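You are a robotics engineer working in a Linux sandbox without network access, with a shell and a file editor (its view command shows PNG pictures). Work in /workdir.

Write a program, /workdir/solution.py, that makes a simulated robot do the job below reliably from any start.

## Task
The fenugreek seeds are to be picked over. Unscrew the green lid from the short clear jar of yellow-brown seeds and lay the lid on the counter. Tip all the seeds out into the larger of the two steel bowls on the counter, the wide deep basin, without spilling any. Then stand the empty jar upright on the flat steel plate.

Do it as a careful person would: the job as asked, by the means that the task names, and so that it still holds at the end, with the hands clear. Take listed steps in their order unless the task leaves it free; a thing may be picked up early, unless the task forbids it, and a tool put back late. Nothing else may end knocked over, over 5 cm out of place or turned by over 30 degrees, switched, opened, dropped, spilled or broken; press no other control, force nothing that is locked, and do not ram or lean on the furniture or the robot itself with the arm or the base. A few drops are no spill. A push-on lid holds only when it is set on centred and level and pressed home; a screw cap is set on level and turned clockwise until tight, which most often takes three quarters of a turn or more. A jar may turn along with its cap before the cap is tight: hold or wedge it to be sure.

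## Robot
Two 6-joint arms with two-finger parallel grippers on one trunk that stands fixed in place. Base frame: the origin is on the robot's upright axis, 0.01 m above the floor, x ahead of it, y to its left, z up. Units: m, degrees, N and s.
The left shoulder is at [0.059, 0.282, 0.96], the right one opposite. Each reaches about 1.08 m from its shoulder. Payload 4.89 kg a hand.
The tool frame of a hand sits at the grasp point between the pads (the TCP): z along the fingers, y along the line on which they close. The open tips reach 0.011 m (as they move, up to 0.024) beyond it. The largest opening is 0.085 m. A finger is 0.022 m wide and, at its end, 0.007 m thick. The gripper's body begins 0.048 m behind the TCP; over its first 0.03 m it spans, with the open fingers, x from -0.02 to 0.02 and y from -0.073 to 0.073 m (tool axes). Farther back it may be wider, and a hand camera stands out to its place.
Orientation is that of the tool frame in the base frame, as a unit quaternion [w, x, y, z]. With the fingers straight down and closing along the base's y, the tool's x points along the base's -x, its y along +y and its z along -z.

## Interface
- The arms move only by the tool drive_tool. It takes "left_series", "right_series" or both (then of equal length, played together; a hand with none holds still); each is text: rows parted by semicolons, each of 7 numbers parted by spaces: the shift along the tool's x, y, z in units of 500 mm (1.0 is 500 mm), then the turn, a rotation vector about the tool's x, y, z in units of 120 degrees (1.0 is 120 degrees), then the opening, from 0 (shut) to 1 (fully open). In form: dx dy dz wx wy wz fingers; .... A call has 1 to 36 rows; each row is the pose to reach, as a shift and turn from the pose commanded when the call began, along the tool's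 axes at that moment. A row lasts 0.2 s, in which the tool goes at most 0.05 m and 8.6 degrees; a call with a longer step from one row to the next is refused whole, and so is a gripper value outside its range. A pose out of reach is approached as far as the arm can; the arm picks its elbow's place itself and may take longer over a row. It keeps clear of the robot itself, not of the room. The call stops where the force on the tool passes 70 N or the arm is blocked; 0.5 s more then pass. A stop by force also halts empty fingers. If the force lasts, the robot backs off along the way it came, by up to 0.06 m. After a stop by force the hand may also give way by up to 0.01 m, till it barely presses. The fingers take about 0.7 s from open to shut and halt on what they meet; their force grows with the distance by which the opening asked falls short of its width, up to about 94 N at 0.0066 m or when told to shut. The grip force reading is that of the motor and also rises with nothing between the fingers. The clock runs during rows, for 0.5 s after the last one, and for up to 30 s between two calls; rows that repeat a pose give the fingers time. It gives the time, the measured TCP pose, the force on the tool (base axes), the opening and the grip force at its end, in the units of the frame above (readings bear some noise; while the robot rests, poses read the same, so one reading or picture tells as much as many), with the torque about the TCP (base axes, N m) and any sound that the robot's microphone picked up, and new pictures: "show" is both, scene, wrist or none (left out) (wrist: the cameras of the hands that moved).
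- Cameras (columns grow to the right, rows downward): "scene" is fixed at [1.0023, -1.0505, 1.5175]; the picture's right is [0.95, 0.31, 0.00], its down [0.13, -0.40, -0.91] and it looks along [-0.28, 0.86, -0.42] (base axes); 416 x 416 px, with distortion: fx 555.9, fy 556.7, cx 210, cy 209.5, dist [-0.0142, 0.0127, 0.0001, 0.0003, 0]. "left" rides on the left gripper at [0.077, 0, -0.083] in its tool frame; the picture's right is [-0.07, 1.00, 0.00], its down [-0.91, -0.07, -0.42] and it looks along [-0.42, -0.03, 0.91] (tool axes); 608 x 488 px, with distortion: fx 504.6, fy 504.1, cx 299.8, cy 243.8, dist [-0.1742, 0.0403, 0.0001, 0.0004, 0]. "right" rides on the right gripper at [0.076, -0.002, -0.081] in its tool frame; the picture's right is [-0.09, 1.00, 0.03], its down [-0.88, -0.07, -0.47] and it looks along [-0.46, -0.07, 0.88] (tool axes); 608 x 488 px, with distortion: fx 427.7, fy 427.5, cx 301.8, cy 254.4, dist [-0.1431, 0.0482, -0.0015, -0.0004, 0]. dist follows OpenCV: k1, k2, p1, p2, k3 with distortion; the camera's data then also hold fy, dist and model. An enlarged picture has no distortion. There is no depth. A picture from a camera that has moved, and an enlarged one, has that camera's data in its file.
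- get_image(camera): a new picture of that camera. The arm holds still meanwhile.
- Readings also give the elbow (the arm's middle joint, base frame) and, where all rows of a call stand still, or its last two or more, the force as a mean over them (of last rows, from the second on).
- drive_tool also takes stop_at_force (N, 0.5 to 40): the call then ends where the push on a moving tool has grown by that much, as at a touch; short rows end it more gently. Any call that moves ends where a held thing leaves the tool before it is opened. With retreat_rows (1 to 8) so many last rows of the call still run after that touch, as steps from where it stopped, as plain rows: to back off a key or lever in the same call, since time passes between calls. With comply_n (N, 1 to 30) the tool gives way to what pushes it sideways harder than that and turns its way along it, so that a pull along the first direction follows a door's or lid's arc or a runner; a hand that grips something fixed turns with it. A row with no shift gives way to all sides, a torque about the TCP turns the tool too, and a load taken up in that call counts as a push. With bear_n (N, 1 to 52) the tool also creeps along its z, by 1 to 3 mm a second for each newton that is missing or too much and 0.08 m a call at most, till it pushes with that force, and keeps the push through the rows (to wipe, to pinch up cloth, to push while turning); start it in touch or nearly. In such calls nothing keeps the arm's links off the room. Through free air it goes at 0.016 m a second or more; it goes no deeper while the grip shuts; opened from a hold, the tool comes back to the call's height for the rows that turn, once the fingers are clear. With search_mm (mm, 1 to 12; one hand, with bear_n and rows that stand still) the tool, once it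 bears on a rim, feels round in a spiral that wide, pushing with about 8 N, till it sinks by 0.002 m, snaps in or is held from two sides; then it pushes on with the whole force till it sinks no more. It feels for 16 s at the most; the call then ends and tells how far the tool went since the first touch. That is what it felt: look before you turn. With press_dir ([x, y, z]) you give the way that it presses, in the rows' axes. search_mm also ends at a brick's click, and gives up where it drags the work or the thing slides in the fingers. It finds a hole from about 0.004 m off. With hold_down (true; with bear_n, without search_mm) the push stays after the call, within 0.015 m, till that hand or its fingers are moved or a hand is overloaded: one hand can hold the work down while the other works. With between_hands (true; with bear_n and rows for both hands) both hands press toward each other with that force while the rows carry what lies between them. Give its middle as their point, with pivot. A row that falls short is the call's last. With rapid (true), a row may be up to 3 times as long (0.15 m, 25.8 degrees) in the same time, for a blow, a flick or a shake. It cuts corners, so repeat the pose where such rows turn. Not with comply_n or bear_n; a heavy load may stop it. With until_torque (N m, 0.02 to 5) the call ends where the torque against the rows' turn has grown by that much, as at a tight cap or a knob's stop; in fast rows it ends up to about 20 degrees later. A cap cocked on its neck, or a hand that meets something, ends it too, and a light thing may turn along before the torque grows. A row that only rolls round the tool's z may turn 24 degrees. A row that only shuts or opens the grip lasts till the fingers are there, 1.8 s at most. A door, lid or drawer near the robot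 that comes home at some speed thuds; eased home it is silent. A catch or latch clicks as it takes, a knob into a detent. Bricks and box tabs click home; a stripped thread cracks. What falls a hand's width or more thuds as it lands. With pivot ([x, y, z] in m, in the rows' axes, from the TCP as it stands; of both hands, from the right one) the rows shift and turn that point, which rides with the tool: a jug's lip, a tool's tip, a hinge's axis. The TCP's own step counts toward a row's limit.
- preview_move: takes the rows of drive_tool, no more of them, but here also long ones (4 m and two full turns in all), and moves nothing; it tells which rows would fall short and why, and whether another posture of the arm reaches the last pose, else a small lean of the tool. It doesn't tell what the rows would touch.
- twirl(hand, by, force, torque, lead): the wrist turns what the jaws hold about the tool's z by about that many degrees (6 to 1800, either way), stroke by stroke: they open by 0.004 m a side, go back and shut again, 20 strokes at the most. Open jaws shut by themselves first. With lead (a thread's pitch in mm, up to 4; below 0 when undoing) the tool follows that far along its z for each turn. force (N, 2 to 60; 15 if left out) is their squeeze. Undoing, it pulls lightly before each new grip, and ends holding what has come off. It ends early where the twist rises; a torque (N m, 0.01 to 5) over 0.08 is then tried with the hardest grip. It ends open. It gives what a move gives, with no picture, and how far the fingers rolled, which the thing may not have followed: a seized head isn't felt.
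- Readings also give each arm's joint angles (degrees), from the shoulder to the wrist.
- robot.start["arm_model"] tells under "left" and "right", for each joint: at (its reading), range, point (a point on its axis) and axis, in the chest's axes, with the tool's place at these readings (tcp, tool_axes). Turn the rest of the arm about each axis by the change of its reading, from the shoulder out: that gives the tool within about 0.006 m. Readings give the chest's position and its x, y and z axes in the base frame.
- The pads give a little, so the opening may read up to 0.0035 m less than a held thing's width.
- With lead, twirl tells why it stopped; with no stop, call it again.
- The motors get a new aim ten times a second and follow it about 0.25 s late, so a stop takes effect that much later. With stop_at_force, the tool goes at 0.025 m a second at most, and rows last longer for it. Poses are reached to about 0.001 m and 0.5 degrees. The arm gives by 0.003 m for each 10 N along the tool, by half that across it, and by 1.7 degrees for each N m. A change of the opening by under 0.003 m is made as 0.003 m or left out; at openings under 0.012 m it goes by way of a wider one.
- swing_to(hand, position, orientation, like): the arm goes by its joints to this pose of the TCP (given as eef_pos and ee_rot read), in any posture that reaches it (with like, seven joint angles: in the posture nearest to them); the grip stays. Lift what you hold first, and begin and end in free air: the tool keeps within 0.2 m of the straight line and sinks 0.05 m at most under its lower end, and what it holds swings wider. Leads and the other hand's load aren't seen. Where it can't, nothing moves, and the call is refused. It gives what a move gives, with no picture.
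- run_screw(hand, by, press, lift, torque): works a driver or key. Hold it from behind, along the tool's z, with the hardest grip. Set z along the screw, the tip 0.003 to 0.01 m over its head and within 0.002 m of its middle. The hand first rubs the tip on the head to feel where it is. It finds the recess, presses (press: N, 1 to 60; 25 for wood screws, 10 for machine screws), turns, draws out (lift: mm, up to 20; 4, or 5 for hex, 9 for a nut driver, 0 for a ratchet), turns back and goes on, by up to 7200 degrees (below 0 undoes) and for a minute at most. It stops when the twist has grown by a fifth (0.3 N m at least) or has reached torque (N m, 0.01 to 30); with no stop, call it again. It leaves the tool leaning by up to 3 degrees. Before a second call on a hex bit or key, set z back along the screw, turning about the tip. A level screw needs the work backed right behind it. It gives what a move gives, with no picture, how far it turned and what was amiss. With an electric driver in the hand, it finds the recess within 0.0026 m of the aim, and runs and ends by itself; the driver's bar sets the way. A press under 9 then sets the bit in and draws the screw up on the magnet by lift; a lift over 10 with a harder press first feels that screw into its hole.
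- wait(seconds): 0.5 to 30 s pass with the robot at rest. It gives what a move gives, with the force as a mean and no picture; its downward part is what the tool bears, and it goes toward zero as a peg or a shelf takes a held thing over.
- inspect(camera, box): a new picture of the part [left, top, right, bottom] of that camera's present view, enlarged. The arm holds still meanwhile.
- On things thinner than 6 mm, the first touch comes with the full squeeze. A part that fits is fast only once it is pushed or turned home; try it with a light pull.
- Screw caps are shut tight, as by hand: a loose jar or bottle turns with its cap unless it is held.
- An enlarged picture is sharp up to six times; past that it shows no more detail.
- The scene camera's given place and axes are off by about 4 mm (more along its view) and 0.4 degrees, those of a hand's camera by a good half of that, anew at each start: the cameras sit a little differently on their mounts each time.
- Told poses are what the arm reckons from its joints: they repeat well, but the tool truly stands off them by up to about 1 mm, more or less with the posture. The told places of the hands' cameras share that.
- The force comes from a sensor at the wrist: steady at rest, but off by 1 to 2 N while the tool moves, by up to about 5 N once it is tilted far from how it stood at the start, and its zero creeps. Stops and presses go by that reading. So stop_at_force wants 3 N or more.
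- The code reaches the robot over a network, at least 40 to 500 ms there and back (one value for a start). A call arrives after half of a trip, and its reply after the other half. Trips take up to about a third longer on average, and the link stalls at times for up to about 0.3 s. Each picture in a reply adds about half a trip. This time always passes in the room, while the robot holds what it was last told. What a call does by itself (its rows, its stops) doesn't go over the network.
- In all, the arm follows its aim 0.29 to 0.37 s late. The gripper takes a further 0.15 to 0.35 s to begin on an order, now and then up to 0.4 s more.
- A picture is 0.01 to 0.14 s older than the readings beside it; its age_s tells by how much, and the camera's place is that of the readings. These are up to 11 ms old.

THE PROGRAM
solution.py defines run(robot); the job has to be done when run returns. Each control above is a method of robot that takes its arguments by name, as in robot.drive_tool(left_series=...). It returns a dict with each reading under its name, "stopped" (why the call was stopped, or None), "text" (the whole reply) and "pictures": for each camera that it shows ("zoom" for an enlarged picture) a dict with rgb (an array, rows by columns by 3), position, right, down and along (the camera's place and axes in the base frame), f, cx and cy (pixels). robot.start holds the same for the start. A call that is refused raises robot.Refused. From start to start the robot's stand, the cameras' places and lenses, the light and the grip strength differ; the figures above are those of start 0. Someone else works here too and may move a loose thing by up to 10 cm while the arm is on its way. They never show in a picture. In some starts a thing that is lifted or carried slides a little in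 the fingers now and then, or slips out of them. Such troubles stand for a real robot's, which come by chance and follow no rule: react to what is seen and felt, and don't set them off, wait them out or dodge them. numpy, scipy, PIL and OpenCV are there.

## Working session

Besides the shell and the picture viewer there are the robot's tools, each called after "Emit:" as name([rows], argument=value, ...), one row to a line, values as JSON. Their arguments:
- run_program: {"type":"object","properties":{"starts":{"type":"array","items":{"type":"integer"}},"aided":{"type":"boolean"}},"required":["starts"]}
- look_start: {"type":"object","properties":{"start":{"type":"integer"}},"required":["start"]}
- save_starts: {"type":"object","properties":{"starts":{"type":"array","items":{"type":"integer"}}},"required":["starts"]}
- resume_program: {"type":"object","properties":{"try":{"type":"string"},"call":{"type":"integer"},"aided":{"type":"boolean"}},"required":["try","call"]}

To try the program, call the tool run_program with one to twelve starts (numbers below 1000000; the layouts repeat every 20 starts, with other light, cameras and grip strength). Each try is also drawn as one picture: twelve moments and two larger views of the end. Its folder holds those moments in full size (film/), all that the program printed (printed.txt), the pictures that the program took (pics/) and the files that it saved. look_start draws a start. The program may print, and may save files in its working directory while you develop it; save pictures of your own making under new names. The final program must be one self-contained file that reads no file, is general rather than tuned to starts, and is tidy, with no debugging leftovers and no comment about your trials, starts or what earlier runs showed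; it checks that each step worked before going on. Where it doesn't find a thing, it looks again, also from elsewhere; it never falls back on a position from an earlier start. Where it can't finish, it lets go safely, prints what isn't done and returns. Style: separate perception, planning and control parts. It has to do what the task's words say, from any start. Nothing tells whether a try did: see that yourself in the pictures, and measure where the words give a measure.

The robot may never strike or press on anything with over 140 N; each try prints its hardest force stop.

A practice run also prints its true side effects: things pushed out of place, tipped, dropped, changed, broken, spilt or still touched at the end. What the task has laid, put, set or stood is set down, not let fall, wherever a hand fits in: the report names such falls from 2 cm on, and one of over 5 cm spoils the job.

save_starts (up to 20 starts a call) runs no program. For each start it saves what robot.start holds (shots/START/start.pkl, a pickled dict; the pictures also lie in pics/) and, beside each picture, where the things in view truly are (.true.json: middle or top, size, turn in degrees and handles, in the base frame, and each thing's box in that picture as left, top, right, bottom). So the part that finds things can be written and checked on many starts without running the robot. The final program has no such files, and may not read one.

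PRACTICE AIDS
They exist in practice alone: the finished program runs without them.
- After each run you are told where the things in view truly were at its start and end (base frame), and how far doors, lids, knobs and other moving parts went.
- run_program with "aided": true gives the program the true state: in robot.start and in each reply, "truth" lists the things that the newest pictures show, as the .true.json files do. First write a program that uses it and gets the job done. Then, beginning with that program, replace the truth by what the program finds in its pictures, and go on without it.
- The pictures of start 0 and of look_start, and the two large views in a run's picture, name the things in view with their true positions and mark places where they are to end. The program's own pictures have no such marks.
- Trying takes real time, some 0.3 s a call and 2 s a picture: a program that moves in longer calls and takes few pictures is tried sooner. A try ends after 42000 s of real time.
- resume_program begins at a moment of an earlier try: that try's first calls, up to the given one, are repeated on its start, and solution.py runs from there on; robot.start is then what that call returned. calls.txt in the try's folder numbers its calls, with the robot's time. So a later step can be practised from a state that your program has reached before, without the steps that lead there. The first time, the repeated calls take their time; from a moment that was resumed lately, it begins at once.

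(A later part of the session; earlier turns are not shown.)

```bash
cd /workdir && ls && ls src dev runs && wc -l src/* && cat src/a_*.py src/b_*.py
```

```text
dev
pics
runs
shots
solution.py
src
start0
dev:
a.png
arm.py
build.sh
drops.py
e1.py
e2.py
e3.py
e4.py
e5.py
e6.py
falls.py
faults.py
fin.py
flag.py
k1.py
lib0.py
load.py
m.py
ov.py
ov_left0.png
ov_left1.png
ov_right0.png
ov_right1.png
ov_scene0.png
ov_scene1.png
pics.py
slip.py
slip2.py
spy.py
src_v2
t.py
t1.py
t10.py
t11.py
t12.py
t13.py
t2.py
t3.py
t4.py
t5.py
t6.py
t7.py
t8.py
t9.py
x1.py

runs:
002_start0
003_start0
004_start0
005_start1
005_start10
005_start11
005_start16
005_start2
005_start3
005_start4
005_start5
005_start6
005_start7
005_start8
005_start9
006_start5
007_start1
007_start10
007_start11
007_start12
007_start16
007_start2
007_start3
007_start4
007_start6
007_start7
007_start8
007_start9
008_start1
009_start26
009_start31
010_start100
010_start1013
010_start1116
010_start1219
010_start201
010_start302
010_start403
010_start504
010_start605
010_start707
010_start808
010_start910
011_start3
012_start2000
012_start2101
012_start2202
012_start2304
012_start2405
012_start2506
012_start2607
012_start2708
012_start2809
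012_start2910
013_start0
013_start1
013_start10
013_start2
013_start4
013_start5
013_start6
013_start7
013_start8
013_start9
014_start3003
014_start3111
014_start3212
014_start3313
014_start3414
014_start3515
014_start3616
014_start3717
014_start3818
014_start3919
015_start107006
015_start118007
015_start129008
015_start130009
015_start3717
015_start3818
015_start41000
015_start52001
015_start63002
015_start74003
015_start85004
015_start96005
016_start129008
017_start129008
018_start129008
019_start5000
019_start5101
019_start5202
019_start5305
019_start5408
019_start5510

src:
a_head.py
b_see.py
c_plan.py
d_move.py
e_job.py
  151 src/a_head.py
  462 src/b_see.py
  254 src/c_plan.py
  144 src/d_move.py
  305 src/e_job.py
 1316 total
"""Open the jar of fenugreek seeds, tip them into the basin and stand the jar on the plate.

The right hand holds the jar on the counter while the left one unscrews the lid and lays it
down. The left hand then takes the jar from the side, pours, and sets it on the plate, while
the right hand's camera watches. Lengths are in metres and angles in degrees, in the base frame.
"""
from collections import namedtuple
from contextlib import suppress
from dataclasses import dataclass, replace
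from itertools import combinations, product

import cv2
import numpy as np
from scipy import ndimage
from scipy.optimize import least_squares
from scipy.spatial.transform import Rotation

UP = np.array([0.0, 0.0, 1.0])

# The jar's proportions: the first four in radii of its lid, the others in radii of the jar.
LID_HEIGHT = 0.50
LID_THICKNESS = 0.10
CLOSED_HEIGHT = 2.35
JAR_RADIUS = 1.035
MOUTH_RADIUS = 0.89
HEAP_RADIUS = 0.89
# Its mouth, shoulder and foot: their radius, and their level from its middle in heights of the jar.
JAR_RINGS = [(0.86, 0.5), (0.98, 0.2), (0.97, -0.47)]


class Trouble(Exception):
    """A step did not work out."""


def require(value, complaint):
    if not value:
        raise Trouble(complaint)
    return value


# ======================================================================================
# Geometry
# ======================================================================================

def unit(vector):
    vector = np.asarray(vector, float)
    return vector / np.maximum(np.linalg.norm(vector, axis=-1, keepdims=True), 1e-12)


def distance(a, b):
    return np.linalg.norm(np.subtract(a, b), axis=-1)


def turn(axis, angle):
    return cv2.Rodrigues(unit(axis) * np.radians(angle))[0]


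def turn_vector(rotation):
    return Rotation.from_matrix(rotation).as_rotvec(degrees=True)


def heading(azimuth):
    return turn(UP, azimuth)[:, 0]


def azimuth_of(vector):
    return float(np.degrees(np.arctan2(vector[1], vector[0])))


def wrapped(angle):
    return (angle + 180) % 360 - 180


def ring(count):
    angles = np.linspace(0, 2 * np.pi, count, endpoint=False)
    return np.c_[np.cos(angles), np.sin(angles)]


def square_grid(centre, half_width, cell):
    steps = np.arange(-half_width, half_width + cell / 2, cell)
    return np.stack(np.meshgrid(steps, steps, indexing="ij"), axis=-1) + centre


def at_height(xy, z):
    xy = np.asarray(xy, float)[..., :2]
    return np.concatenate([xy, np.full(xy.shape[:-1] + (1,), z)], axis=-1)


def aim(azimuth, pitch, roll=0.0):
    """Tool axes with the fingers toward azimuth and pitched down; unrolled, the camera is on top."""
    level = np.array([[0.0, 0.0, 1.0], [0.0, -1.0, 0.0], [1.0, 0.0, 0.0]])
    return turn(UP, azimuth) @ turn([0, 1, 0], pitch) @ level @ turn(UP, roll)


@dataclass(frozen=True, eq=False)
class Pose:
    position: np.ndarray
    axes: np.ndarray

    def shifted(self, shift):
        return Pose(self.position + shift, self.axes)

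    def at_height(self, z):
        return Pose(at_height(self.position, z), self.axes)

    def to_base(self, points):
        return np.asarray(points) @ self.axes.T + self.position

    def to_tool(self, points):
        return (np.asarray(points) - self.position) @ self.axes


@dataclass(frozen=True, eq=False)
class Cylinder:
    """An upright round thing."""
    xy: np.ndarray
    radius: float
    foot: float
    top: float

    @property
    def height(self):
        return self.top - self.foot

    @property
    def middle(self):
        return at_height(self.xy, (self.foot + self.top) / 2)

    def standing_at(self, xy, foot):
        return Cylinder(np.array(xy[:2]), self.radius, foot, foot + self.height)

    def gap_to(self, points):
        """How far the points lie from the cylinder, which counts as solid down to the floor."""
        beside = np.maximum(distance(points[..., :2], self.xy) - self.radius, 0)
        return np.hypot(beside, np.maximum(points[..., 2] - self.top, 0))

    def gap_to_wall(self, points):
        """How far the points lie from the flaring wall of an open vessel of this size."""
        wall = np.linspace([0.8 * self.radius, self.foot], [self.radius, self.top], 12)
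        return distance(np.c_[distance(points[:, :2], self.xy), points[:, 2]][:, None], wall).min(axis=1)

    def entered_by(self, origins, rays):
        """Which of the rays pass through the top."""
        points = origins + rays * (self.top - origins[:, 2:]) / rays[:, 2:]
        return distance(points[:, :2], self.xy) < self.radius

    def edges(self):
        circle = self.xy + self.radius * ring(24)
        return np.r_[at_height(circle, self.foot), at_height(circle, self.top)]


# ======================================================================================
# Perception
# ======================================================================================

class View:
    """A picture with its camera and, for a hand's camera, that hand's pose and opening."""

    def __init__(self, picture, tool=None, opening=0.0):
        self.rgb = white_balanced(np.asarray(picture["rgb"], np.float32))
        self.grey = self.rgb.mean(axis=2)
        self.size = np.array(self.grey.shape[::-1])
        self.origin = np.array(picture["position"], float)
        self.axes = np.array([picture[key] for key in ("right", "down", "along")], float)
        self.focal = np.array([picture["f"], picture.get("fy", picture["f"])], float)
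        self.centre = np.array([picture["cx"], picture["cy"]], float)
        self.dist = np.array(picture.get("dist", np.zeros(5)), float)
        self.tool, self.opening = tool, opening

    def _distorted(self, xy):
        k1, k2, p1, p2, k3 = self.dist
        x, y = xy[..., 0], xy[..., 1]
        r2 = x * x + y * y
        gain = 1 + r2 * (k1 + r2 * (k2 + r2 * k3))
        return np.stack([x * gain + 2 * p1 * x * y + p2 * (r2 + 2 * x * x),
                         y * gain + 2 * p2 * x * y + p1 * (r2 + 2 * y * y)], axis=-1)

    def rays(self, pixels):
        seen = (np.asarray(pixels, float) - self.centre) / self.focal
        xy = seen.copy()
        for _ in range(10):
            xy += seen - self._distorted(xy)
        return unit(at_height(xy, 1.0) @ self.axes)

    def on_level(self, pixels, z):
        """Where the pixels' rays meet the level z; rays that miss it end up far away."""
        rays = self.rays(pixels)
        return self.origin[:2] + rays[..., :2] * (z - self.origin[2]) / np.minimum(rays[..., 2:], -1e-3)

    def project(self, points):
        """The points' pixels, and which of them lie in the picture."""
        local = (np.asarray(points) - self.origin) @ self.axes.T
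        xy = local[..., :2] / np.maximum(local[..., 2:], 1e-3)
        pixels = self._distorted(np.clip(xy, -1.1, 1.1)) * self.focal + self.centre
        inside = ((pixels >= 0) & (pixels <= self.size - 1) & (np.abs(xy) < 1.1)).all(axis=-1)
        return pixels, inside & (local[..., 2] > 0.01)

    def unobstructed(self, pixels):
        """Which pixels are off the picture's border and off the camera's own fingers."""
        free = ((pixels > 2) & (pixels < self.size - 3)).all(axis=-1)
        if self.tool is None:
            return free
        start, rays = self.tool.to_tool(self.origin), self.rays(pixels) @ self.tool.axes + 1e-9
        pad = self.opening / 2 - 0.004
        boxes = [([-0.015, pad, -0.03], [0.015, pad + 0.022, 0.022]),
                 ([-0.023, pad, -0.06], [0.023, 0.078, -0.016])]
        for box, side in product(boxes, (1, -1)):
            reach = (np.array(box) * [1, side, 1] - start) / rays[..., None, :]
            free &= reach.min(axis=-2).max(axis=-1) > reach.max(axis=-2).min(axis=-1)
        return free

    def sample(self, image, points):
        """The image's values at a grid of points, and which of these lie in the picture."""
        pixels, inside = self.project(points)
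        return cv2.remap(image, pixels.astype(np.float32), None, cv2.INTER_LINEAR,
                         borderMode=cv2.BORDER_REPLICATE), inside

    def covered_by(self, points):
        """Mask of the pixels inside the outline of the points."""
        mask = np.zeros(self.grey.shape, np.uint8)
        cv2.fillConvexPoly(mask, cv2.convexHull(self.project(points)[0].astype(np.int32)), 1)
        return mask > 0

    def pixel_size(self, point):
        return distance(point, self.origin) / self.focal[0]


def white_balanced(rgb):
    pixels = rgb[::4, ::4].reshape(-1, 3)
    high, low = pixels.max(axis=1), pixels.min(axis=1)
    neutral = pixels[(low > 0.65 * high) & (low > 20) & (high < 245)]
    if len(neutral) < 100:
        return rgb
    return rgb / np.median(neutral / neutral.mean(axis=1, keepdims=True), axis=0)


def greenness(view):
    """Strength of the lid's colour at each pixel, zero for other colours."""
    red, green, blue = cv2.split(cv2.GaussianBlur(view.rgb, (0, 0), 1.0))
    strength = green - red
    return strength * ((strength > np.maximum(0.17 * green, 12)) & (green - blue > 0.3 * strength))


def seediness(view):
    """Strength of the seeds' yellow-brown at each pixel, zero for other colours."""
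    red, green, blue = cv2.split(cv2.GaussianBlur(view.rgb, (0, 0), 1.0))
    strength = red - blue
    hue = (green - blue) / np.maximum(strength, 1)
    return strength * ((strength > np.maximum(0.4 * red, 16)) & (hue > 0.35) & (hue < 0.88))


@dataclass(frozen=True, eq=False)
class Blob:
    view: View
    centre: np.ndarray
    area: float
    outline: np.ndarray

    def radius_at(self, point):
        """Radius of a ball at that point that looks as large as the blob."""
        slant = self.view.rays(self.centre) @ self.view.axes[2]
        return np.sqrt(self.area * slant ** 3 / np.pi) * self.view.pixel_size(point)


def find_blobs(view, strength, faint, gap):
    """Patches of one colour, without their fainter mirror images; gaps in pixels are bridged."""
    labels, count = ndimage.label(cv2.dilate(strength, np.ones((9, 9))) > 0)
    mask = np.zeros(strength.shape, np.uint8)
    for index, box in enumerate(ndimage.find_objects(labels, count), 1):
        part = strength[box] * (labels[box] == index)
        mask[box] |= part > faint * np.percentile(part[part > 0], 80)
    mask = cv2.morphologyEx(mask, cv2.MORPH_OPEN, np.ones((3, 3)))
    mask = cv2.morphologyEx(mask, cv2.MORPH_CLOSE, cv2.getStructuringElement(cv2.MORPH_ELLIPSE, (gap, gap)))
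    blobs = []
    for contour in cv2.findContours(mask, cv2.RETR_EXTERNAL, cv2.CHAIN_APPROX_NONE)[0]:
        moments = cv2.moments(contour)
        outline = contour[::max(1, len(contour) // 150), 0].astype(float)
        outline = outline[view.unobstructed(outline)]
        if moments["m00"] > 60 and len(outline) > 15:
            centre = np.array([moments["m10"], moments["m01"]]) / moments["m00"]
            blobs.append(Blob(view, centre, moments["m00"], outline))
    return blobs


def green_blobs(view):
    return find_blobs(view, greenness(view), faint=0.2, gap=5)


def outline_errors(cylinder, blob):
    """By how many pixels each point of the blob's outline lies outside the cylinder's outline."""
    view = blob.view
    low, high = view.on_level(blob.outline, cylinder.foot), view.on_level(blob.outline, cylinder.top)
    span = high - low
    share = ((cylinder.xy - low) * span).sum(axis=1) / ((span * span).sum(axis=1) + 1e-12)
    offset = low + np.clip(share, 0, 1)[:, None] * span - cylinder.xy
    slope = (span * unit(offset)).sum(axis=1) / cylinder.height
    miss = (np.linalg.norm(offset, axis=1) - cylinder.radius) / np.hypot(1, slope)
    return miss / view.pixel_size(cylinder.middle)


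def fit_outlines(blobs, build, guess, slack):
    """The cylinder build(parameters) that fits the blobs, and the share of outline that it explains."""
    def errors(parameters):
        return np.concatenate([outline_errors(build(parameters), blob) for blob in blobs])

    rough = least_squares(errors, guess, loss="soft_l1", f_scale=2 * slack, x_scale=0.01, max_nfev=25)
    fine = least_squares(errors, rough.x, loss="cauchy", f_scale=slack, x_scale=0.01, max_nfev=25)
    return build(fine.x), np.mean(np.abs(fine.fun) < 2.5 * slack)


def crossing(origins, rays):
    """The point nearest to all the rays, and its greatest distance from one of them."""
    across = [np.eye(3) - np.outer(ray, ray) for ray in rays]
    point = np.linalg.lstsq(sum(across), sum(a @ o for a, o in zip(across, origins)), rcond=None)[0]
    return point, max(np.linalg.norm(a @ (point - o)) for a, o in zip(across, origins))


def in_workspace(point):
    return 0.3 < point[0] < 1.3 and abs(point[1]) < 0.75 and 0.6 < point[2] < 1.2


def lid_shape(x, y, top, radius):
    return Cylinder(np.array([x, y]), radius, top - LID_HEIGHT * radius, top)


def jar_under(lid, counter):
    return Cylinder(lid.xy, JAR_RADIUS * lid.radius, counter, lid.top - LID_THICKNESS * lid.radius)


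def find_lid(views):
    """The green lid, placed and sized from two or more views; None if they agree on none."""
    blobs = [green_blobs(view) for view in views]
    best = []
    for pair in (pair for lists in combinations(blobs, 2) for pair in product(*lists)):
        point, miss = crossing([b.view.origin for b in pair], [b.view.rays(b.centre) for b in pair])
        size = max(blob.radius_at(point) for blob in pair)
        if miss > 0.012 or not in_workspace(point) or not 0.02 < size < 0.048:
            continue
        agreeing = [blob for blob in sum(blobs, []) if blob.radius_at(point) > 0.7 * size and
                    distance(blob.view.project(point)[0], blob.centre) * blob.view.pixel_size(point) < 0.02]
        if len(agreeing) > max(len(best), 1):
            best, guess = agreeing, [*point, size]
    if not best:
        return None
    lid, share = fit_outlines(best, lambda p: lid_shape(*p), guess, slack=2.0)
    return lid if share > 0.55 and 0.022 < lid.radius < 0.04 else None


def follow_lid(view, lid):
    """Where one view shows a lid of known size, near its last place and height; else None."""
    for blob in sorted(green_blobs(view), key=lambda blob: -blob.area):
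        xy = view.on_level(blob.centre, lid.middle[2])
        if distance(xy, lid.xy) < 0.2 and 0.7 < blob.radius_at(at_height(xy, lid.top)) / lid.radius < 1.35:
            found, share = fit_outlines([blob], lambda p: lid.standing_at(p, p[2]), [*xy, lid.foot],
                                        slack=max(2.0, 0.0008 / view.pixel_size(lid.middle)))
            if share > 0.55 and abs(found.foot - lid.foot) < 0.025:
                return found
    return None


def clear_of(places, radius, others):
    """At which places a thing of that radius could stand without overlapping the others."""
    return np.all([distance(places, other.xy) > other.radius + radius for other in others], axis=0)


def follow_seeds(view, jar, others):
    """Where one view shows the open jar, told by the heap of seeds in it; else None."""
    radius = HEAP_RADIUS * jar.radius
    level = jar.foot + 0.25 * jar.height
    pixel = view.pixel_size(jar.middle)

    def build(p):
        return Cylinder(p[:2], radius, jar.foot + 0.004, jar.foot + np.clip(p[2], 0.01, 0.85 * jar.height))

    blobs = find_blobs(view, seediness(view), faint=0.4, gap=int(0.012 / pixel) | 1)
    for blob in sorted(blobs, key=lambda blob: -blob.area):
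        xy = view.on_level(blob.centre, level)
        size = blob.radius_at(at_height(xy, level)) / radius
        if distance(xy, jar.xy) < 0.16 and 0.6 < size < 1.6 and clear_of(xy, 0.0, others):
            heap, share = fit_outlines([blob], build, [*xy, 0.45 * jar.height], slack=max(2.0, 0.0015 / pixel))
            if share > 0.5:
                return replace(jar, xy=heap.xy)
    return None


def grain_of(view, blur):
    """The way that faint lines run at each pixel, as the complex square of their normal."""
    image = cv2.GaussianBlur(np.log(view.grey + 25), (0, 0), 1.0)
    slope = cv2.Sobel(image, cv2.CV_32F, 1, 0) + 1j * cv2.Sobel(image, cv2.CV_32F, 0, 1)
    return ndimage.gaussian_filter(slope ** 2, blur) / (ndimage.gaussian_filter(np.abs(slope) ** 2, blur) + 3e-4)


def glass_scores(view, grain, jar, middles, axes):
    """How well the lines of a clear jar's rings and sides show, for each of these middles and axes."""
    rings = np.concatenate([at_height(radius * ring(20), z) for radius, z in JAR_RINGS])
    sides = [(x, 0, z) for x in (1, -1) for z in np.linspace(-0.4, 0.15, 6)]
    outline = np.r_[rings, sides] * [jar.radius, jar.radius, jar.height]
    along = np.r_[unit(np.cross(UP, rings)), [UP] * len(sides)]

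    across = unit(np.cross(axes, middles - view.origin))
    frames = np.stack(np.broadcast_arrays(across, np.cross(axes, across), axes), axis=1)
    pixels, inside = view.project(middles[:, None] + outline @ frames)
    tangents = unit(view.project(middles[:, None] + (outline + 0.001 * along) @ frames)[0] - pixels) @ [1, 1j]
    columns, rows = np.moveaxis(np.rint(pixels * inside[..., None]).astype(int), -1, 0)
    return -((grain[rows, columns] * tangents.conj() ** 2).real * inside).mean(axis=1)


def follow_glass(view, jar, others, reach):
    """Where the faint lines of an upright clear jar show best; else None."""
    places = square_grid(jar.xy, reach, 0.0015).reshape(-1, 2)
    scores = glass_scores(view, grain_of(view, 2.0), jar, at_height(places, jar.middle[2]), UP)
    scores *= clear_of(places, jar.radius / 2, others)
    return replace(jar, xy=places[scores.argmax()]) if scores.max() > 0.33 else None


def find_fallen_jar(views, jar):
    """The middle and axis of a clear jar that stands, leans or lies near its last place; else None."""
    return None


def follow_jar(view, jar, others):
    """Where one view shows the open jar, full or empty, upright near its last place; else None."""
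    full = follow_seeds(view, jar, others)
    if full:
        return follow_glass(view, full, others, reach=0.015) or full
    return follow_glass(view, jar, others, reach=0.11)


def slide_in_hand(before, after):
    """How far the seeds are seen to have shifted between two pictures of the hand that holds their jar."""
    finder = cv2.ORB_create(1000, fastThreshold=8)
    (old, old_looks), (new, new_looks) = (
        finder.detectAndCompute(cv2.convertScaleAbs(view.grey), (seediness(view) > 0).astype(np.uint8) * 255)
        for view in (before, after))
    matches = cv2.BFMatcher(cv2.NORM_HAMMING, crossCheck=True).match(old_looks, new_looks) if old and new else []
    if len(matches) < 30:
        return 0.0
    sources = np.array([old[match.queryIdx].pt for match in matches])
    targets = np.array([new[match.trainIdx].pt for match in matches])
    warp, agreeing = cv2.estimateAffinePartial2D(sources, targets, ransacReprojThreshold=4)
    if warp is None or agreeing.sum() < 30:
        return 0.0
    middle, growth = sources.mean(axis=0), np.linalg.norm(warp[:, 0])
    shift = distance(before.rays(warp @ [*middle, 1]) / growth, before.rays(middle))
    return shift * distance(before.origin, before.tool.position)


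def seed_area(view, outline_points):
    """The area that seeds cover within the outline of these points."""
    seeds = (seediness(view) > 30) & view.covered_by(outline_points)
    pixels = cv2.morphologyEx(seeds.astype(np.uint8), cv2.MORPH_OPEN, np.ones((3, 3))).sum()
    return pixels * view.pixel_size(outline_points.mean(axis=0)) ** 2


def level_edges(view, z):
    """The picture's edges cast on the level z, with their normals toward the brighter side."""
    image = cv2.GaussianBlur(np.log(view.grey + 25), (0, 0), 1.2) * 400
    dx, dy = cv2.Sobel(image, cv2.CV_32F, 1, 0), cv2.Sobel(image, cv2.CV_32F, 0, 1)
    edges = cv2.Canny(dx.astype(np.int16), dy.astype(np.int16), 110, 260, L2gradient=True)
    _, labels, stats, _ = cv2.connectedComponentsWithStats(edges)
    rows, columns = np.nonzero((edges > 0) & (stats[:, 2:4].max(axis=1) > 18)[labels])
    pixels = np.c_[columns, rows].astype(float)
    gradient = unit(np.c_[dx[rows, columns], dy[rows, columns]])
    points = view.on_level(pixels, z)
    along = view.on_level(pixels + gradient[:, ::-1] * [1, -1], z) - points
    normals = unit(along[:, ::-1] * [1, -1])
    normals *= np.sign((normals * (view.on_level(pixels + gradient, z) - points)).sum(axis=1))[:, None]
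    keep = view.unobstructed(pixels) & (distance(points, [0.8, 0.0]) < 0.7)
    return points[keep], normals[keep], np.minimum(np.linalg.norm(along[keep], axis=1), 0.004)


def refine_circle(points, normals, centre, radius):
    """The circle through the edges near a guess, with the share of it that they cover."""
    for band in (0.008, 0.005, 0.003, 0.0025):
        facing = (unit(centre - points) * normals).sum(axis=1) > 0.93
        near = points[facing & (np.abs(distance(points, centre) - radius) < band)]
        if len(near) < 30:
            return centre, radius, 0.0
        solution = np.linalg.lstsq(at_height(2 * near, 1.0), (near * near).sum(axis=1), rcond=None)[0]
        centre = solution[:2]
        radius = distance(near, centre).mean()
    sectors = np.floor(np.arctan2(*(near - centre).T) / (2 * np.pi) * 48)
    return centre, radius, len(np.unique(sectors)) / 48


def find_circles(view, z, smallest, largest):
    """Level circles, bright inside, as they appear on the level z: (centre, radius, coverage)."""
    points, normals, lengths = level_edges(view, z)
    if len(points) < 30:
        return []
    cell = 0.004
    corner = points.min(axis=0) - largest - cell
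    shape = tuple(((points.max(axis=0) + largest - corner) / cell).astype(int) + 2)
    radii = np.arange(smallest, largest, 0.003)
    votes = np.zeros((len(radii),) + shape, np.float32)
    for layer, radius in zip(votes, radii):
        cells = ((points + radius * normals - corner) / cell).astype(int)
        np.add.at(layer, tuple(cells.T), lengths / (2 * np.pi * radius))
        layer[:] = cv2.GaussianBlur(layer, (0, 0), 1.0)
    peaks = np.argwhere((votes == ndimage.maximum_filter(votes, (3, 5, 5))) & (votes > 0.012))
    circles = []
    for layer, *cells in sorted(peaks, key=lambda peak: -votes[tuple(peak)])[:25]:
        centre, radius, coverage = refine_circle(points, normals, corner + (np.array(cells) + 0.5) * cell, radii[layer])
        known = any(distance(centre, c) + abs(radius - r) < 0.005 for c, r, _ in circles)
        if coverage > 0.42 and smallest < radius < largest and not known:
            circles.append((centre, radius, coverage))
    return circles


def find_vessels(views, counter):
    """Round steel things whose rims show in two views or more, widest first."""
    level = counter + 0.04
    cones = [[(view.origin, unit(at_height(centre, level) - view.origin), radius / (view.origin[2] - level), coverage)
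              for centre, radius, coverage in find_circles(view, level, 0.045, 0.15)] for view in views]
    rims = []
    for group in (group for count in (2, 3) for lists in combinations(cones, count) for group in product(*lists)):
        origins, rays, spreads, coverages = map(np.array, zip(*group))
        point, miss = crossing(origins, rays)
        radii = spreads * (origins[:, 2] - point[2])
        apart = (rays @ rays.T).min() < np.cos(np.radians(15))
        agreeing = miss < 0.012 and np.ptp(radii) < 0.008
        if apart and agreeing and radii.min() > 0.05 and -0.005 < point[2] - counter < 0.15:
            rim = Cylinder(point[:2], radii.mean(), counter, point[2])
            rims.append((coverages.sum() + 30 * rim.radius, rim, origins, rays))
    vessels = []
    for _, rim, origins, rays in sorted(rims, key=lambda rim: -rim[0]):
        # A circle that is seen through a vessel's rim belongs to that vessel.
        if not any(vessel.entered_by(origins, rays).any() for vessel in vessels):
            vessels.append(rim)
    return sorted(vessels, key=lambda vessel: -vessel.radius)


def basin_and_plate(vessels):
    """The widest deep vessel and the widest flat one; None for one that is missing."""
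    wide = [vessel for vessel in vessels if vessel.radius > 0.08]
    return (next((vessel for vessel in wide if vessel.height > 0.5 * vessel.radius), None),
            next((vessel for vessel in wide if vessel.height < 0.38 * vessel.radius), None))


def follow_vessel(view, vessel):
    """Where one view shows a rim of known size and height, near its last place; else None."""
    circles = [(coverage, centre) for centre, radius, coverage
               in find_circles(view, vessel.top, vessel.radius - 0.012, vessel.radius + 0.012)
               if abs(radius - vessel.radius) < 0.008 and distance(centre, vessel.xy) < 0.15]
    return replace(vessel, xy=max(circles, key=lambda circle: circle[0])[1]) if circles else None


def find_bare_places(views, jar):
    """Places near the jar with nothing but counter for a hand's width all round."""
    cell = 0.005
    points = at_height(square_grid(jar.xy, 0.32, cell), jar.foot)
    around = np.abs(distance(points[..., :2], jar.xy) - 0.08) < 0.03
    bare = np.zeros(around.shape, bool)
    for view in views:
        window = int(0.014 / view.pixel_size(jar.middle)) | 1
        smooth = cv2.medianBlur(cv2.convertScaleAbs(view.rgb), window)
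        colour, seen = view.sample(np.log(smooth + np.float32(25)), points)
        seen &= view.unobstructed(view.project(points)[0])
        if (seen & around).any():
            change = colour - np.median(colour[seen & around], axis=0)
            bare |= seen & (np.abs(change.mean(axis=-1)) < 0.45) & (np.ptp(change, axis=-1) < 0.15)
    room = ndimage.distance_transform_edt(np.pad(bare, 1))[1:-1, 1:-1] * cell
    return points[room > 0.06, :2]


@dataclass
class Things:
    """What is known of the counter and of the things on it."""
    counter: float
    lid: Cylinder
    jar: Cylinder
    basin: Cylinder
    plate: Cylinder
    others: list
    bare_places: np.ndarray

    @property
    def closed(self):
        return self.lid.foot > self.jar.middle[2]

    def besides(self, *excluded):
        """The other things on the counter; a lid on the jar counts as a part of it."""
        standing = [self.jar, self.basin, self.plate, *self.others] + ([] if self.closed else [self.lid])
        return [thing for thing in standing if thing not in excluded]

    def note_lid(self, lid):
        self.lid = lid
        if self.closed:
            self.jar = jar_under(lid, self.counter)

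    def move_lid(self, xy):
        self.note_lid(replace(self.lid, xy=xy))


def find_things(hand_views, scene_view, known):
    """The things as the views show them. The counter and an opened jar stay as they were known."""
    views = [*hand_views, scene_view]
    lid = find_lid(views)
    if lid is None:
        return None
    counter = known.counter if known else lid.top - CLOSED_HEIGHT * lid.radius
    if lid.foot < counter + lid.radius:
        lid, jar = lid.standing_at(lid.xy, counter), known.jar
    else:
        jar = jar_under(lid, counter)
    vessels = find_vessels(views, counter)
    basin, plate = basin_and_plate(vessels)
    if basin is None or plate is None:
        return None
    others = [vessel for vessel in vessels if vessel not in (basin, plate)]
    return Things(counter, lid, jar, basin, plate, others, find_bare_places(hand_views, jar))
```

```bash
cd /workdir && cat src/c_*.py src/d_*.py
```

```text
# ======================================================================================
# Planning
# ======================================================================================

# Joint angles near which the arms' postures lie.
FROM_ABOVE = (20, 30, 80, 110, 90, -70)
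WRIST_LOW = (10, 35, 100, 190, 70, 130)
WRIST_HIGH = (20, 20, 100, 10, -90, 0)

# Balls that cover an open hand with its camera: centre in the tool frame, and radius.
HAND_BALLS = np.array([
    [0, 0.048, 0, 0.014], [0, 0.054, -0.03, 0.018], [0, 0.052, -0.06, 0.023],
    [0, -0.048, 0, 0.014], [0, -0.054, -0.03, 0.018], [0, -0.052, -0.06, 0.023],
    [0.08, 0, -0.1, 0.025], [-0.04, 0, -0.104, 0.028],
    [0, 0, -0.1, 0.045], [0, 0, -0.15, 0.045], [0, 0, -0.2, 0.045], [0, 0, -0.25, 0.06]])
WRIST_RADIUS = 0.065
MARGIN = 0.005
TRUNK = Cylinder(np.zeros(2), 0.13, 0.0, 2.0)

# How far the fingertips reach beyond the TCP when shut, and when they hold the lid.
SHUT_REACH = 0.024
HOLDING_REACH = 0.0185

TOP_AZIMUTH = 30
HOLD_PITCH = 18
CARRY_PITCH = 35
HALF_STROKE = 40

# The hand's roll and pitch, its height over the basin's rim, and the turn per row on the way there.
Stage = namedtuple("Stage", "roll pitch height swivel")
POUR_STAGES = [Stage(0, CARRY_PITCH, 0.08, 8), Stage(50, 25, 0.07, 6), Stage(105, 14, 0.07, 6),
               Stage(125, 9, 0.075, 2), Stage(150, 3, 0.10, 2), Stage(175, -3, 0.13, 2)]
# How far the seeds fly on beyond the jar's lip.
THROW = 0.035


class Arm:
    """The kinematics of one arm."""
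    JOINTS = [0, 1, 3, 4, 5, 6]

    def __init__(self, start, side):
        model = start["arm_model"][side]
        chest = Pose(np.array(start["chest position"]), np.array(start["chest axes"]).T)
        self.zero, limits, points, axes = (np.array(model[key], float)[self.JOINTS]
                                           for key in ("at", "range", "point", "axis"))
        self.lowest, self.highest = limits[:, 0] + 4, limits[:, 1] - 4
        self.points, self.axes = chest.to_base(points), axes @ chest.axes.T
        self.tool = Pose(chest.to_base(model["tcp"]), chest.axes @ np.array(model["tool_axes"]).T)

    def forward(self, angles):
        """The tool's pose, and the joints' points and axes, at these angles."""
        moved, points, axes = Pose(np.zeros(3), np.eye(3)), [], []
        for point, axis, angle in zip(self.points, self.axes, angles - self.zero):
            points.append(moved.to_base(point))
            axes.append(moved.axes @ axis)
            rotation = turn(axes[-1], angle)
            moved = Pose(rotation @ (moved.position - points[-1]) + points[-1], rotation @ moved.axes)
        return Pose(moved.to_base(self.tool.position), moved.axes @ self.tool.axes), np.array(points), np.array(axes)

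    def solve(self, pose, posture):
        """Joint angles that reach the pose in that posture; None if there are none."""
        angles = np.array(posture, float)
        for _ in range(50):
            tool, points, axes = self.forward(angles)
            error = np.r_[pose.position - tool.position, 0.3 * np.radians(turn_vector(pose.axes @ tool.axes.T))]
            if np.linalg.norm(error) < 2e-4:
                return angles
            jacobian = np.r_[np.cross(axes, tool.position - points).T, 0.3 * axes.T]
            step = np.degrees(jacobian.T @ np.linalg.solve(jacobian @ jacobian.T + 1e-4 * np.eye(6), error))
            angles = np.clip(angles + step * 20 / max(20, np.abs(step).max()), self.lowest, self.highest)
        return None

    def fits(self, pose, posture, obstacles):
        """Whether the pose is in reach, with hand and wrist clear of the obstacles."""
        angles = self.solve(pose, posture)
        if angles is None:
            return False
        centres = np.r_[pose.to_base(HAND_BALLS[:, :3]), self.forward(angles)[1][3:5]]
        radii = np.r_[HAND_BALLS[:, 3], WRIST_RADIUS, WRIST_RADIUS]
        return all((thing.gap_to(centres) > radii + MARGIN).all() for thing in [TRUNK, *obstacles])

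    def first_fitting(self, plans, posture, obstacles):
        """The first list of poses that all fit; else None."""
        return next((plan for plan in plans if all(self.fits(pose, posture, obstacles) for pose in plan[::-1])), None)

    def carry_azimuth(self, xy):
        """The fingers' azimuth at that place that leaves the wrist well within its range."""
        way = xy - self.points[0, :2]
        offset = (self.points[4] - self.points[0]) @ self.axes[1]
        return azimuth_of(way) - np.degrees(np.arcsin(offset / np.linalg.norm(way))) - 14


def fanned(spread, step=5):
    """Offsets of up to spread either way, the smallest first."""
    return sorted(range(-spread, spread + 1, step), key=abs)


def from_above(xy, z, azimuth=TOP_AZIMUTH):
    return Pose(at_height(xy, z), aim(azimuth, 90))


def from_the_side(jar, azimuth, pitch, stations):
    """Poses that lie (back, up) from a grip round the jar's middle, and that grip."""
    grip = Pose(jar.middle + 0.001 * UP - 0.004 * heading(azimuth), aim(azimuth, pitch))
    return [grip.shifted(up * UP - back * heading(azimuth)) for back, up in stations] + [grip]


def hover_height(things):
    return max(things.lid.top, things.jar.top, things.basin.top) + 0.06


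def carry_height(things):
    return things.basin.top + POUR_STAGES[0].height


def lid_grip_height(foot):
    return foot + HOLDING_REACH + 0.001


def plan_lookouts(z):
    """Pairs of poses from which the left and the right hand overlook the counter."""
    return [(Pose(at_height(left, z), aim(*left_aim)), Pose(at_height(right, z - 0.03), aim(*right_aim)))
            for left, left_aim, right, right_aim in [((0.56, 0.24), (155, 98), (0.47, -0.20), (28, 32)),
                                                     ((0.58, 0.08), (170, 100), (0.47, -0.30), (15, 28)),
                                                     ((0.54, 0.36), (165, 102), (0.45, -0.10), (25, 30))]]


def plan_watch(arm, things):
    """The right hand's way to where it sees the basin and the plate, out of the left hand's way."""
    plans = ([Pose(at_height(things.basin.xy - [0.19, 0.15], things.counter + height), aim(azimuth, pitch))]
             for height, pitch in ((0.27, 26), (0.2, 14)) for azimuth in range(35, 10, -5))
    return arm.first_fitting(plans, WRIST_HIGH, [])


def plan_free_places(things, azimuth, reach):
    """Bare places well off the other things and no nearer the counter's edge than the jar,
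    those first that are nearest to the given side of the jar."""
    jar, places = things.jar, things.bare_places
    places = places[clear_of(places, 0.08, things.besides(things.lid)) & (places[:, 0] > jar.xy[0])]
    require(len(places), "there is no free place on the counter")
    return places[np.argsort(distance(places, jar.xy + reach * heading(azimuth)[:2]))]


def plan_lid_place(things):
    return plan_free_places(things, azimuth=62, reach=0.145)[0]


def plan_lid_grip(arm, things):
    lid = things.lid
    plans = ([from_above(lid.xy, z, azimuth) for z in (hover_height(things), lid_grip_height(lid.foot))]
             for azimuth in range(TOP_AZIMUTH, TOP_AZIMUTH + 170, 10))
    return arm.first_fitting(plans, FROM_ABOVE, things.besides(things.jar if things.closed else lid))


def plan_hold(arm, things):
    """The right hand's way to the jar, low and flat enough to leave the lid to the left hand."""
    plans = (from_the_side(things.jar, TOP_AZIMUTH - 5 + offset, HOLD_PITCH, [(0.11, 0.06), (0.07, 0.005)])
             for offset in fanned(15))
    return arm.first_fitting(plans, WRIST_HIGH, things.besides(things.jar))


def plan_stroke(arm, grip, hold):
    """The first and last azimuth of an unscrewing stroke, which keeps off the holding fingers."""
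    middle = azimuth_of(hold.axes[:, 2])
    firsts = np.arange(middle - HALF_STROKE, middle + HALF_STROKE / 2, 2)
    reached = [first for first in firsts if arm.fits(Pose(grip.position, aim(first, 90)), FROM_ABOVE, [])]
    return require(reached, "the wrist has no room to turn the lid")[0], middle + HALF_STROKE


def plan_jar_grip(arm, things):
    azimuth = arm.carry_azimuth(things.jar.xy)
    plans = (from_the_side(things.jar, azimuth + offset, CARRY_PITCH, [(0.08, 0.2), (0.07, 0.05)])
             for offset in fanned(45))
    on_plate = distance(things.jar.xy, things.plate.xy) < things.plate.radius
    return arm.first_fitting(plans, WRIST_LOW, things.besides(things.jar, things.plate if on_plate else None))


def has_room(left_arm, right_arm, things):
    """Whether both hands can get at the jar from the side."""
    return plan_hold(right_arm, things) and plan_jar_grip(left_arm, things)


def plan_roomy_place(left_arm, right_arm, things):
    for xy in plan_free_places(things, azimuth=90, reach=0.1)[:400:20]:
        if has_room(left_arm, right_arm, replace(things, jar=replace(things.jar, xy=xy))):
            return xy
    raise Trouble("there is no place where the jar could be held")


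def plan_pour(arm, things, grip):
    """One pose for each stage, such that the seeds land in the basin's middle."""
    jar, basin = things.jar, things.basin
    mouth, axis = grip.to_tool(at_height(jar.xy, jar.top)), UP @ grip.axes

    def pose_at(stage, azimuth):
        axes = aim(azimuth, stage.pitch, stage.roll)
        outward = axes @ axis
        downhill = unit(outward * outward[2] - UP) if stage.roll else np.zeros(3)
        landing = axes @ mouth + MOUTH_RADIUS * jar.radius * downhill + THROW * outward
        return Pose(at_height(basin.xy - landing[:2], basin.top + stage.height), axes)

    plans = ([pose_at(stage, arm.carry_azimuth(basin.xy) + offset) for stage in POUR_STAGES] for offset in fanned(45))
    return arm.first_fitting(plans, WRIST_LOW, things.besides(jar))


def plan_set_down(arm, things):
    """The way to the plate's middle, or to as near it on its flat part as the arm can reach."""
    jar, plate = things.jar, things.plate
    inward = unit(arm.points[0, :2] - plate.xy)
    stations = [(0.13, carry_height(things) - jar.middle[2]), (0.05, 0.06), (0.0, 0.045)]
    choices = sorted(product(np.arange(0, 0.78 * plate.radius - jar.radius, 0.005), fanned(40, 10)),
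                     key=lambda choice: choice[0] / 0.005 + abs(choice[1]) / 5)
    plans = (from_the_side(jar.standing_at(plate.xy + short * inward, things.counter),
                           arm.carry_azimuth(plate.xy) + offset, CARRY_PITCH, stations) for short, offset in choices)
    return arm.first_fitting(plans, WRIST_LOW, things.besides(jar, plate))


def plan_overlooks(arm, things, xy):
    """Poses from which the left hand sees that place from several sides."""
    aims = [aim(arm.carry_azimuth(xy) - offset, pitch) for offset, pitch in ((0, 40), (5, 75), (40, 40), (80, 45))]
    poses = [Pose(at_height(xy, things.basin.top) - 0.13 * axes[:, 2], axes) for axes in aims]
    return [pose for pose in poses if arm.fits(pose, WRIST_LOW, [])]


def plan_pick_up(arm, things, middle, axis):
    """The posture, the way and the hand's pitch on the jar for a grip across a jar that has this
    middle and axis: as clear of counter and vessels, and as straight from above, as can be."""
    lean = turn(np.cross(UP, axis), np.degrees(np.arccos(axis[2])))
    choices = []
    for azimuth, pitch in product(range(0, 360, 5), range(25, 96, 10)):
        axes = lean @ aim(azimuth, pitch)
        grip = Pose(middle - 0.018 * pitch / 90 * axes[:, 2], axes)
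        centres = grip.to_base(HAND_BALLS[:, :3])
        gaps = [centres[:, 2] - things.counter, things.basin.gap_to_wall(centres), things.plate.gap_to_wall(centres)]
        cramped = MARGIN - min(MARGIN, (gaps - HAND_BALLS[:, 3]).min())
        if cramped < 0.015 and axes[2, 2] < -0.5:
            choices.append((axes[2, 2] + 50 * cramped, grip, pitch))
    for _, grip, pitch in sorted(choices, key=lambda choice: choice[0]):
        near = grip.shifted(-0.07 * grip.axes[:, 2])
        way = [near.at_height(carry_height(things)), near, grip]
        for posture in (WRIST_LOW, FROM_ABOVE):
            if arm.first_fitting([way], posture, things.besides(things.jar, things.basin, things.plate)):
                return posture, way, pitch
    raise Trouble("the fallen jar cannot be reached")


def plan_righting(arm, lifted, posture, pitch, place):
    """From the lifted pose: fingers straight down, turned about, and the jar upright over the place."""
    azimuth, z = arm.carry_azimuth(place) - 10, lifted.position[2]
    stops = ([from_above(xy, z, azimuth_of(lifted.axes[:, 1]) + 90)] for xy in np.linspace(lifted.position[:2], place, 9))
    down, = require(arm.first_fitting(stops, posture, []), "the fallen jar cannot be turned upright")
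    return down, Pose(down.position, aim(arm.carry_azimuth(down.position[:2]) - 10, 90)), Pose(at_height(place, z), aim(azimuth, pitch))


# ======================================================================================
# Control
# ======================================================================================

FULL_OPENING = 0.085
ROWS_PER_CALL = 36


def interpolate(poses, step, swivel):
    """Poses that follow the first one through the others, at most step and swivel apart."""
    between = []
    for start, end in zip(poses, poses[1:]):
        shift, twist = end.position - start.position, turn_vector(start.axes.T @ end.axes)
        angle = np.linalg.norm(twist)
        count = int(max(np.linalg.norm(shift) / step, angle / swivel)) + 1
        between += [Pose(start.position + share * shift, start.axes @ turn(twist, share * angle))
                    for share in np.arange(1, count + 1) / count]
    return between


class Link:
    """Calls the robot and keeps its latest readings."""

    def __init__(self, robot):
        self.robot, self.readings = robot, dict(robot.start)

    def call(self, control, **arguments):
        try:
            reply = getattr(self.robot, control)(**arguments)
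        except self.robot.Refused as refusal:
            raise Trouble(f"the robot refused {control}: {refusal}") from refusal
        self.readings.update(reply)
        return reply

    def picture(self, camera):
        return self.call("get_image", camera=camera)["pictures"][camera]


class Hand:
    """One arm with its gripper and camera."""

    def __init__(self, link, side):
        self.link, self.side = link, side
        self.arm = Arm(link.readings, side)
        self.camera_error = np.zeros(3)
        self.asked_opening = FULL_OPENING
        self.taken_at, self.held_width = None, 0.0

    @property
    def pose(self):
        w, x, y, z = self.link.readings[f"{self.side}_ee_rot"]
        return Pose(np.array(self.link.readings[f"{self.side}_eef_pos"]), Rotation.from_quat([x, y, z, w]).as_matrix())

    @property
    def height(self):
        return self.pose.position[2]

    @property
    def width(self):
        return self.link.readings[f"{self.side}_gripper_width"]

    def look(self):
        view = View(self.link.picture(self.side), self.pose, self.width)
        view.origin -= self.pose.axes @ self.camera_error
        return view

    def drive(self, *poses, step=0.03, swivel=8, **options):
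        """Pass through the poses; tells why the robot stopped before their end, if it did."""
        path = interpolate([self.pose, *poses], step, swivel)
        stopped = None
        while path and not stopped:
            start = self.pose
            rows = [np.r_[start.to_tool(pose.position) / 0.5, turn_vector(start.axes.T @ pose.axes) / 120,
                          self.asked_opening / FULL_OPENING] for pose in path[:ROWS_PER_CALL]]
            series = "; ".join(" ".join(f"{value:.5f}" for value in row) for row in rows)
            stopped = self.link.call("drive_tool", **{f"{self.side}_series": series}, **options)["stopped"]
            path = path[ROWS_PER_CALL:]
        if self.taken_at and self.width < self.held_width - 0.01:
            self.taken_at = None
            raise Trouble(f"the {self.side} hand has lost what it held")
        return stopped

    def move(self, *poses, **options):
        stopped = self.drive(*poses, **options)
        require(not stopped, stopped)
        require(distance(self.pose.position, poses[-1].position) < 0.01, f"the {self.side} hand fell short")

    def creep(self, *poses):
        """Move slowly, and give up at a touch."""
        self.move(*poses, step=0.005, stop_at_force=7)

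    def swing(self, pose, posture):
        angles = self.arm.solve(pose, posture)
        require(angles is not None, f"a pose is out of the {self.side} arm's reach")
        x, y, z, w = Rotation.from_matrix(pose.axes).as_quat().tolist()
        stopped = self.link.call("swing_to", hand=self.side, position=pose.position.tolist(),
                                 orientation=[w, x, y, z], like=np.insert(angles, 2, 0.0).tolist())["stopped"]
        require(not stopped, stopped)

    def feel(self, z):
        """Go gently up or down to the height z; tells whether something resists twice at one place."""
        last_stop = np.inf
        while self.drive(self.pose.at_height(z), step=0.002, stop_at_force=4):
            if abs(self.height - last_stop) < 0.0015:
                return True
            last_stop = self.height
        return False

    def touch_down(self, expected, leeway):
        """Sink till the hand or its load bears on something."""
        if self.height > expected + leeway:
            self.creep(self.pose.at_height(expected + leeway))
        require(self.feel(expected - leeway), f"the {self.side} hand met nothing to bear on")

    def set_opening(self, width):
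        self.asked_opening = min(width, FULL_OPENING)
        self.drive(self.pose)

    def grip(self, thing):
        self.set_opening(2 * thing.radius - 0.022)
        require(abs(self.width - 2 * thing.radius) < 0.008, f"the {self.side} hand missed its grip")
        self.taken_at, self.held_width = self.pose, self.width

    def release(self, width=FULL_OPENING):
        self.taken_at = None
        self.set_opening(width)

    def put_back(self, z):
        """Bring the load back, at the height z, to where it was taken from, and set it down."""
        home = self.taken_at
        if distance(self.pose.position[:2], home.position[:2]) > 0.01:
            self.drive(self.pose.at_height(z), home.at_height(z), step=0.02)
        if self.height > home.position[2] + 0.004:
            self.feel(home.position[2] - 0.02)

    def withdraw(self, z):
        """Back off along the fingers, then rise to the height z, if the hand is below it."""
        if self.height < z:
            back = self.pose.shifted(-0.08 * self.pose.axes[:, 2])
            inward = unit(at_height(self.arm.points[0] - back.position, 0.0))
            self.drive(back, step=0.015)
            self.drive(back.shifted(0.05 * inward).at_height(max(z, self.height)))
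```

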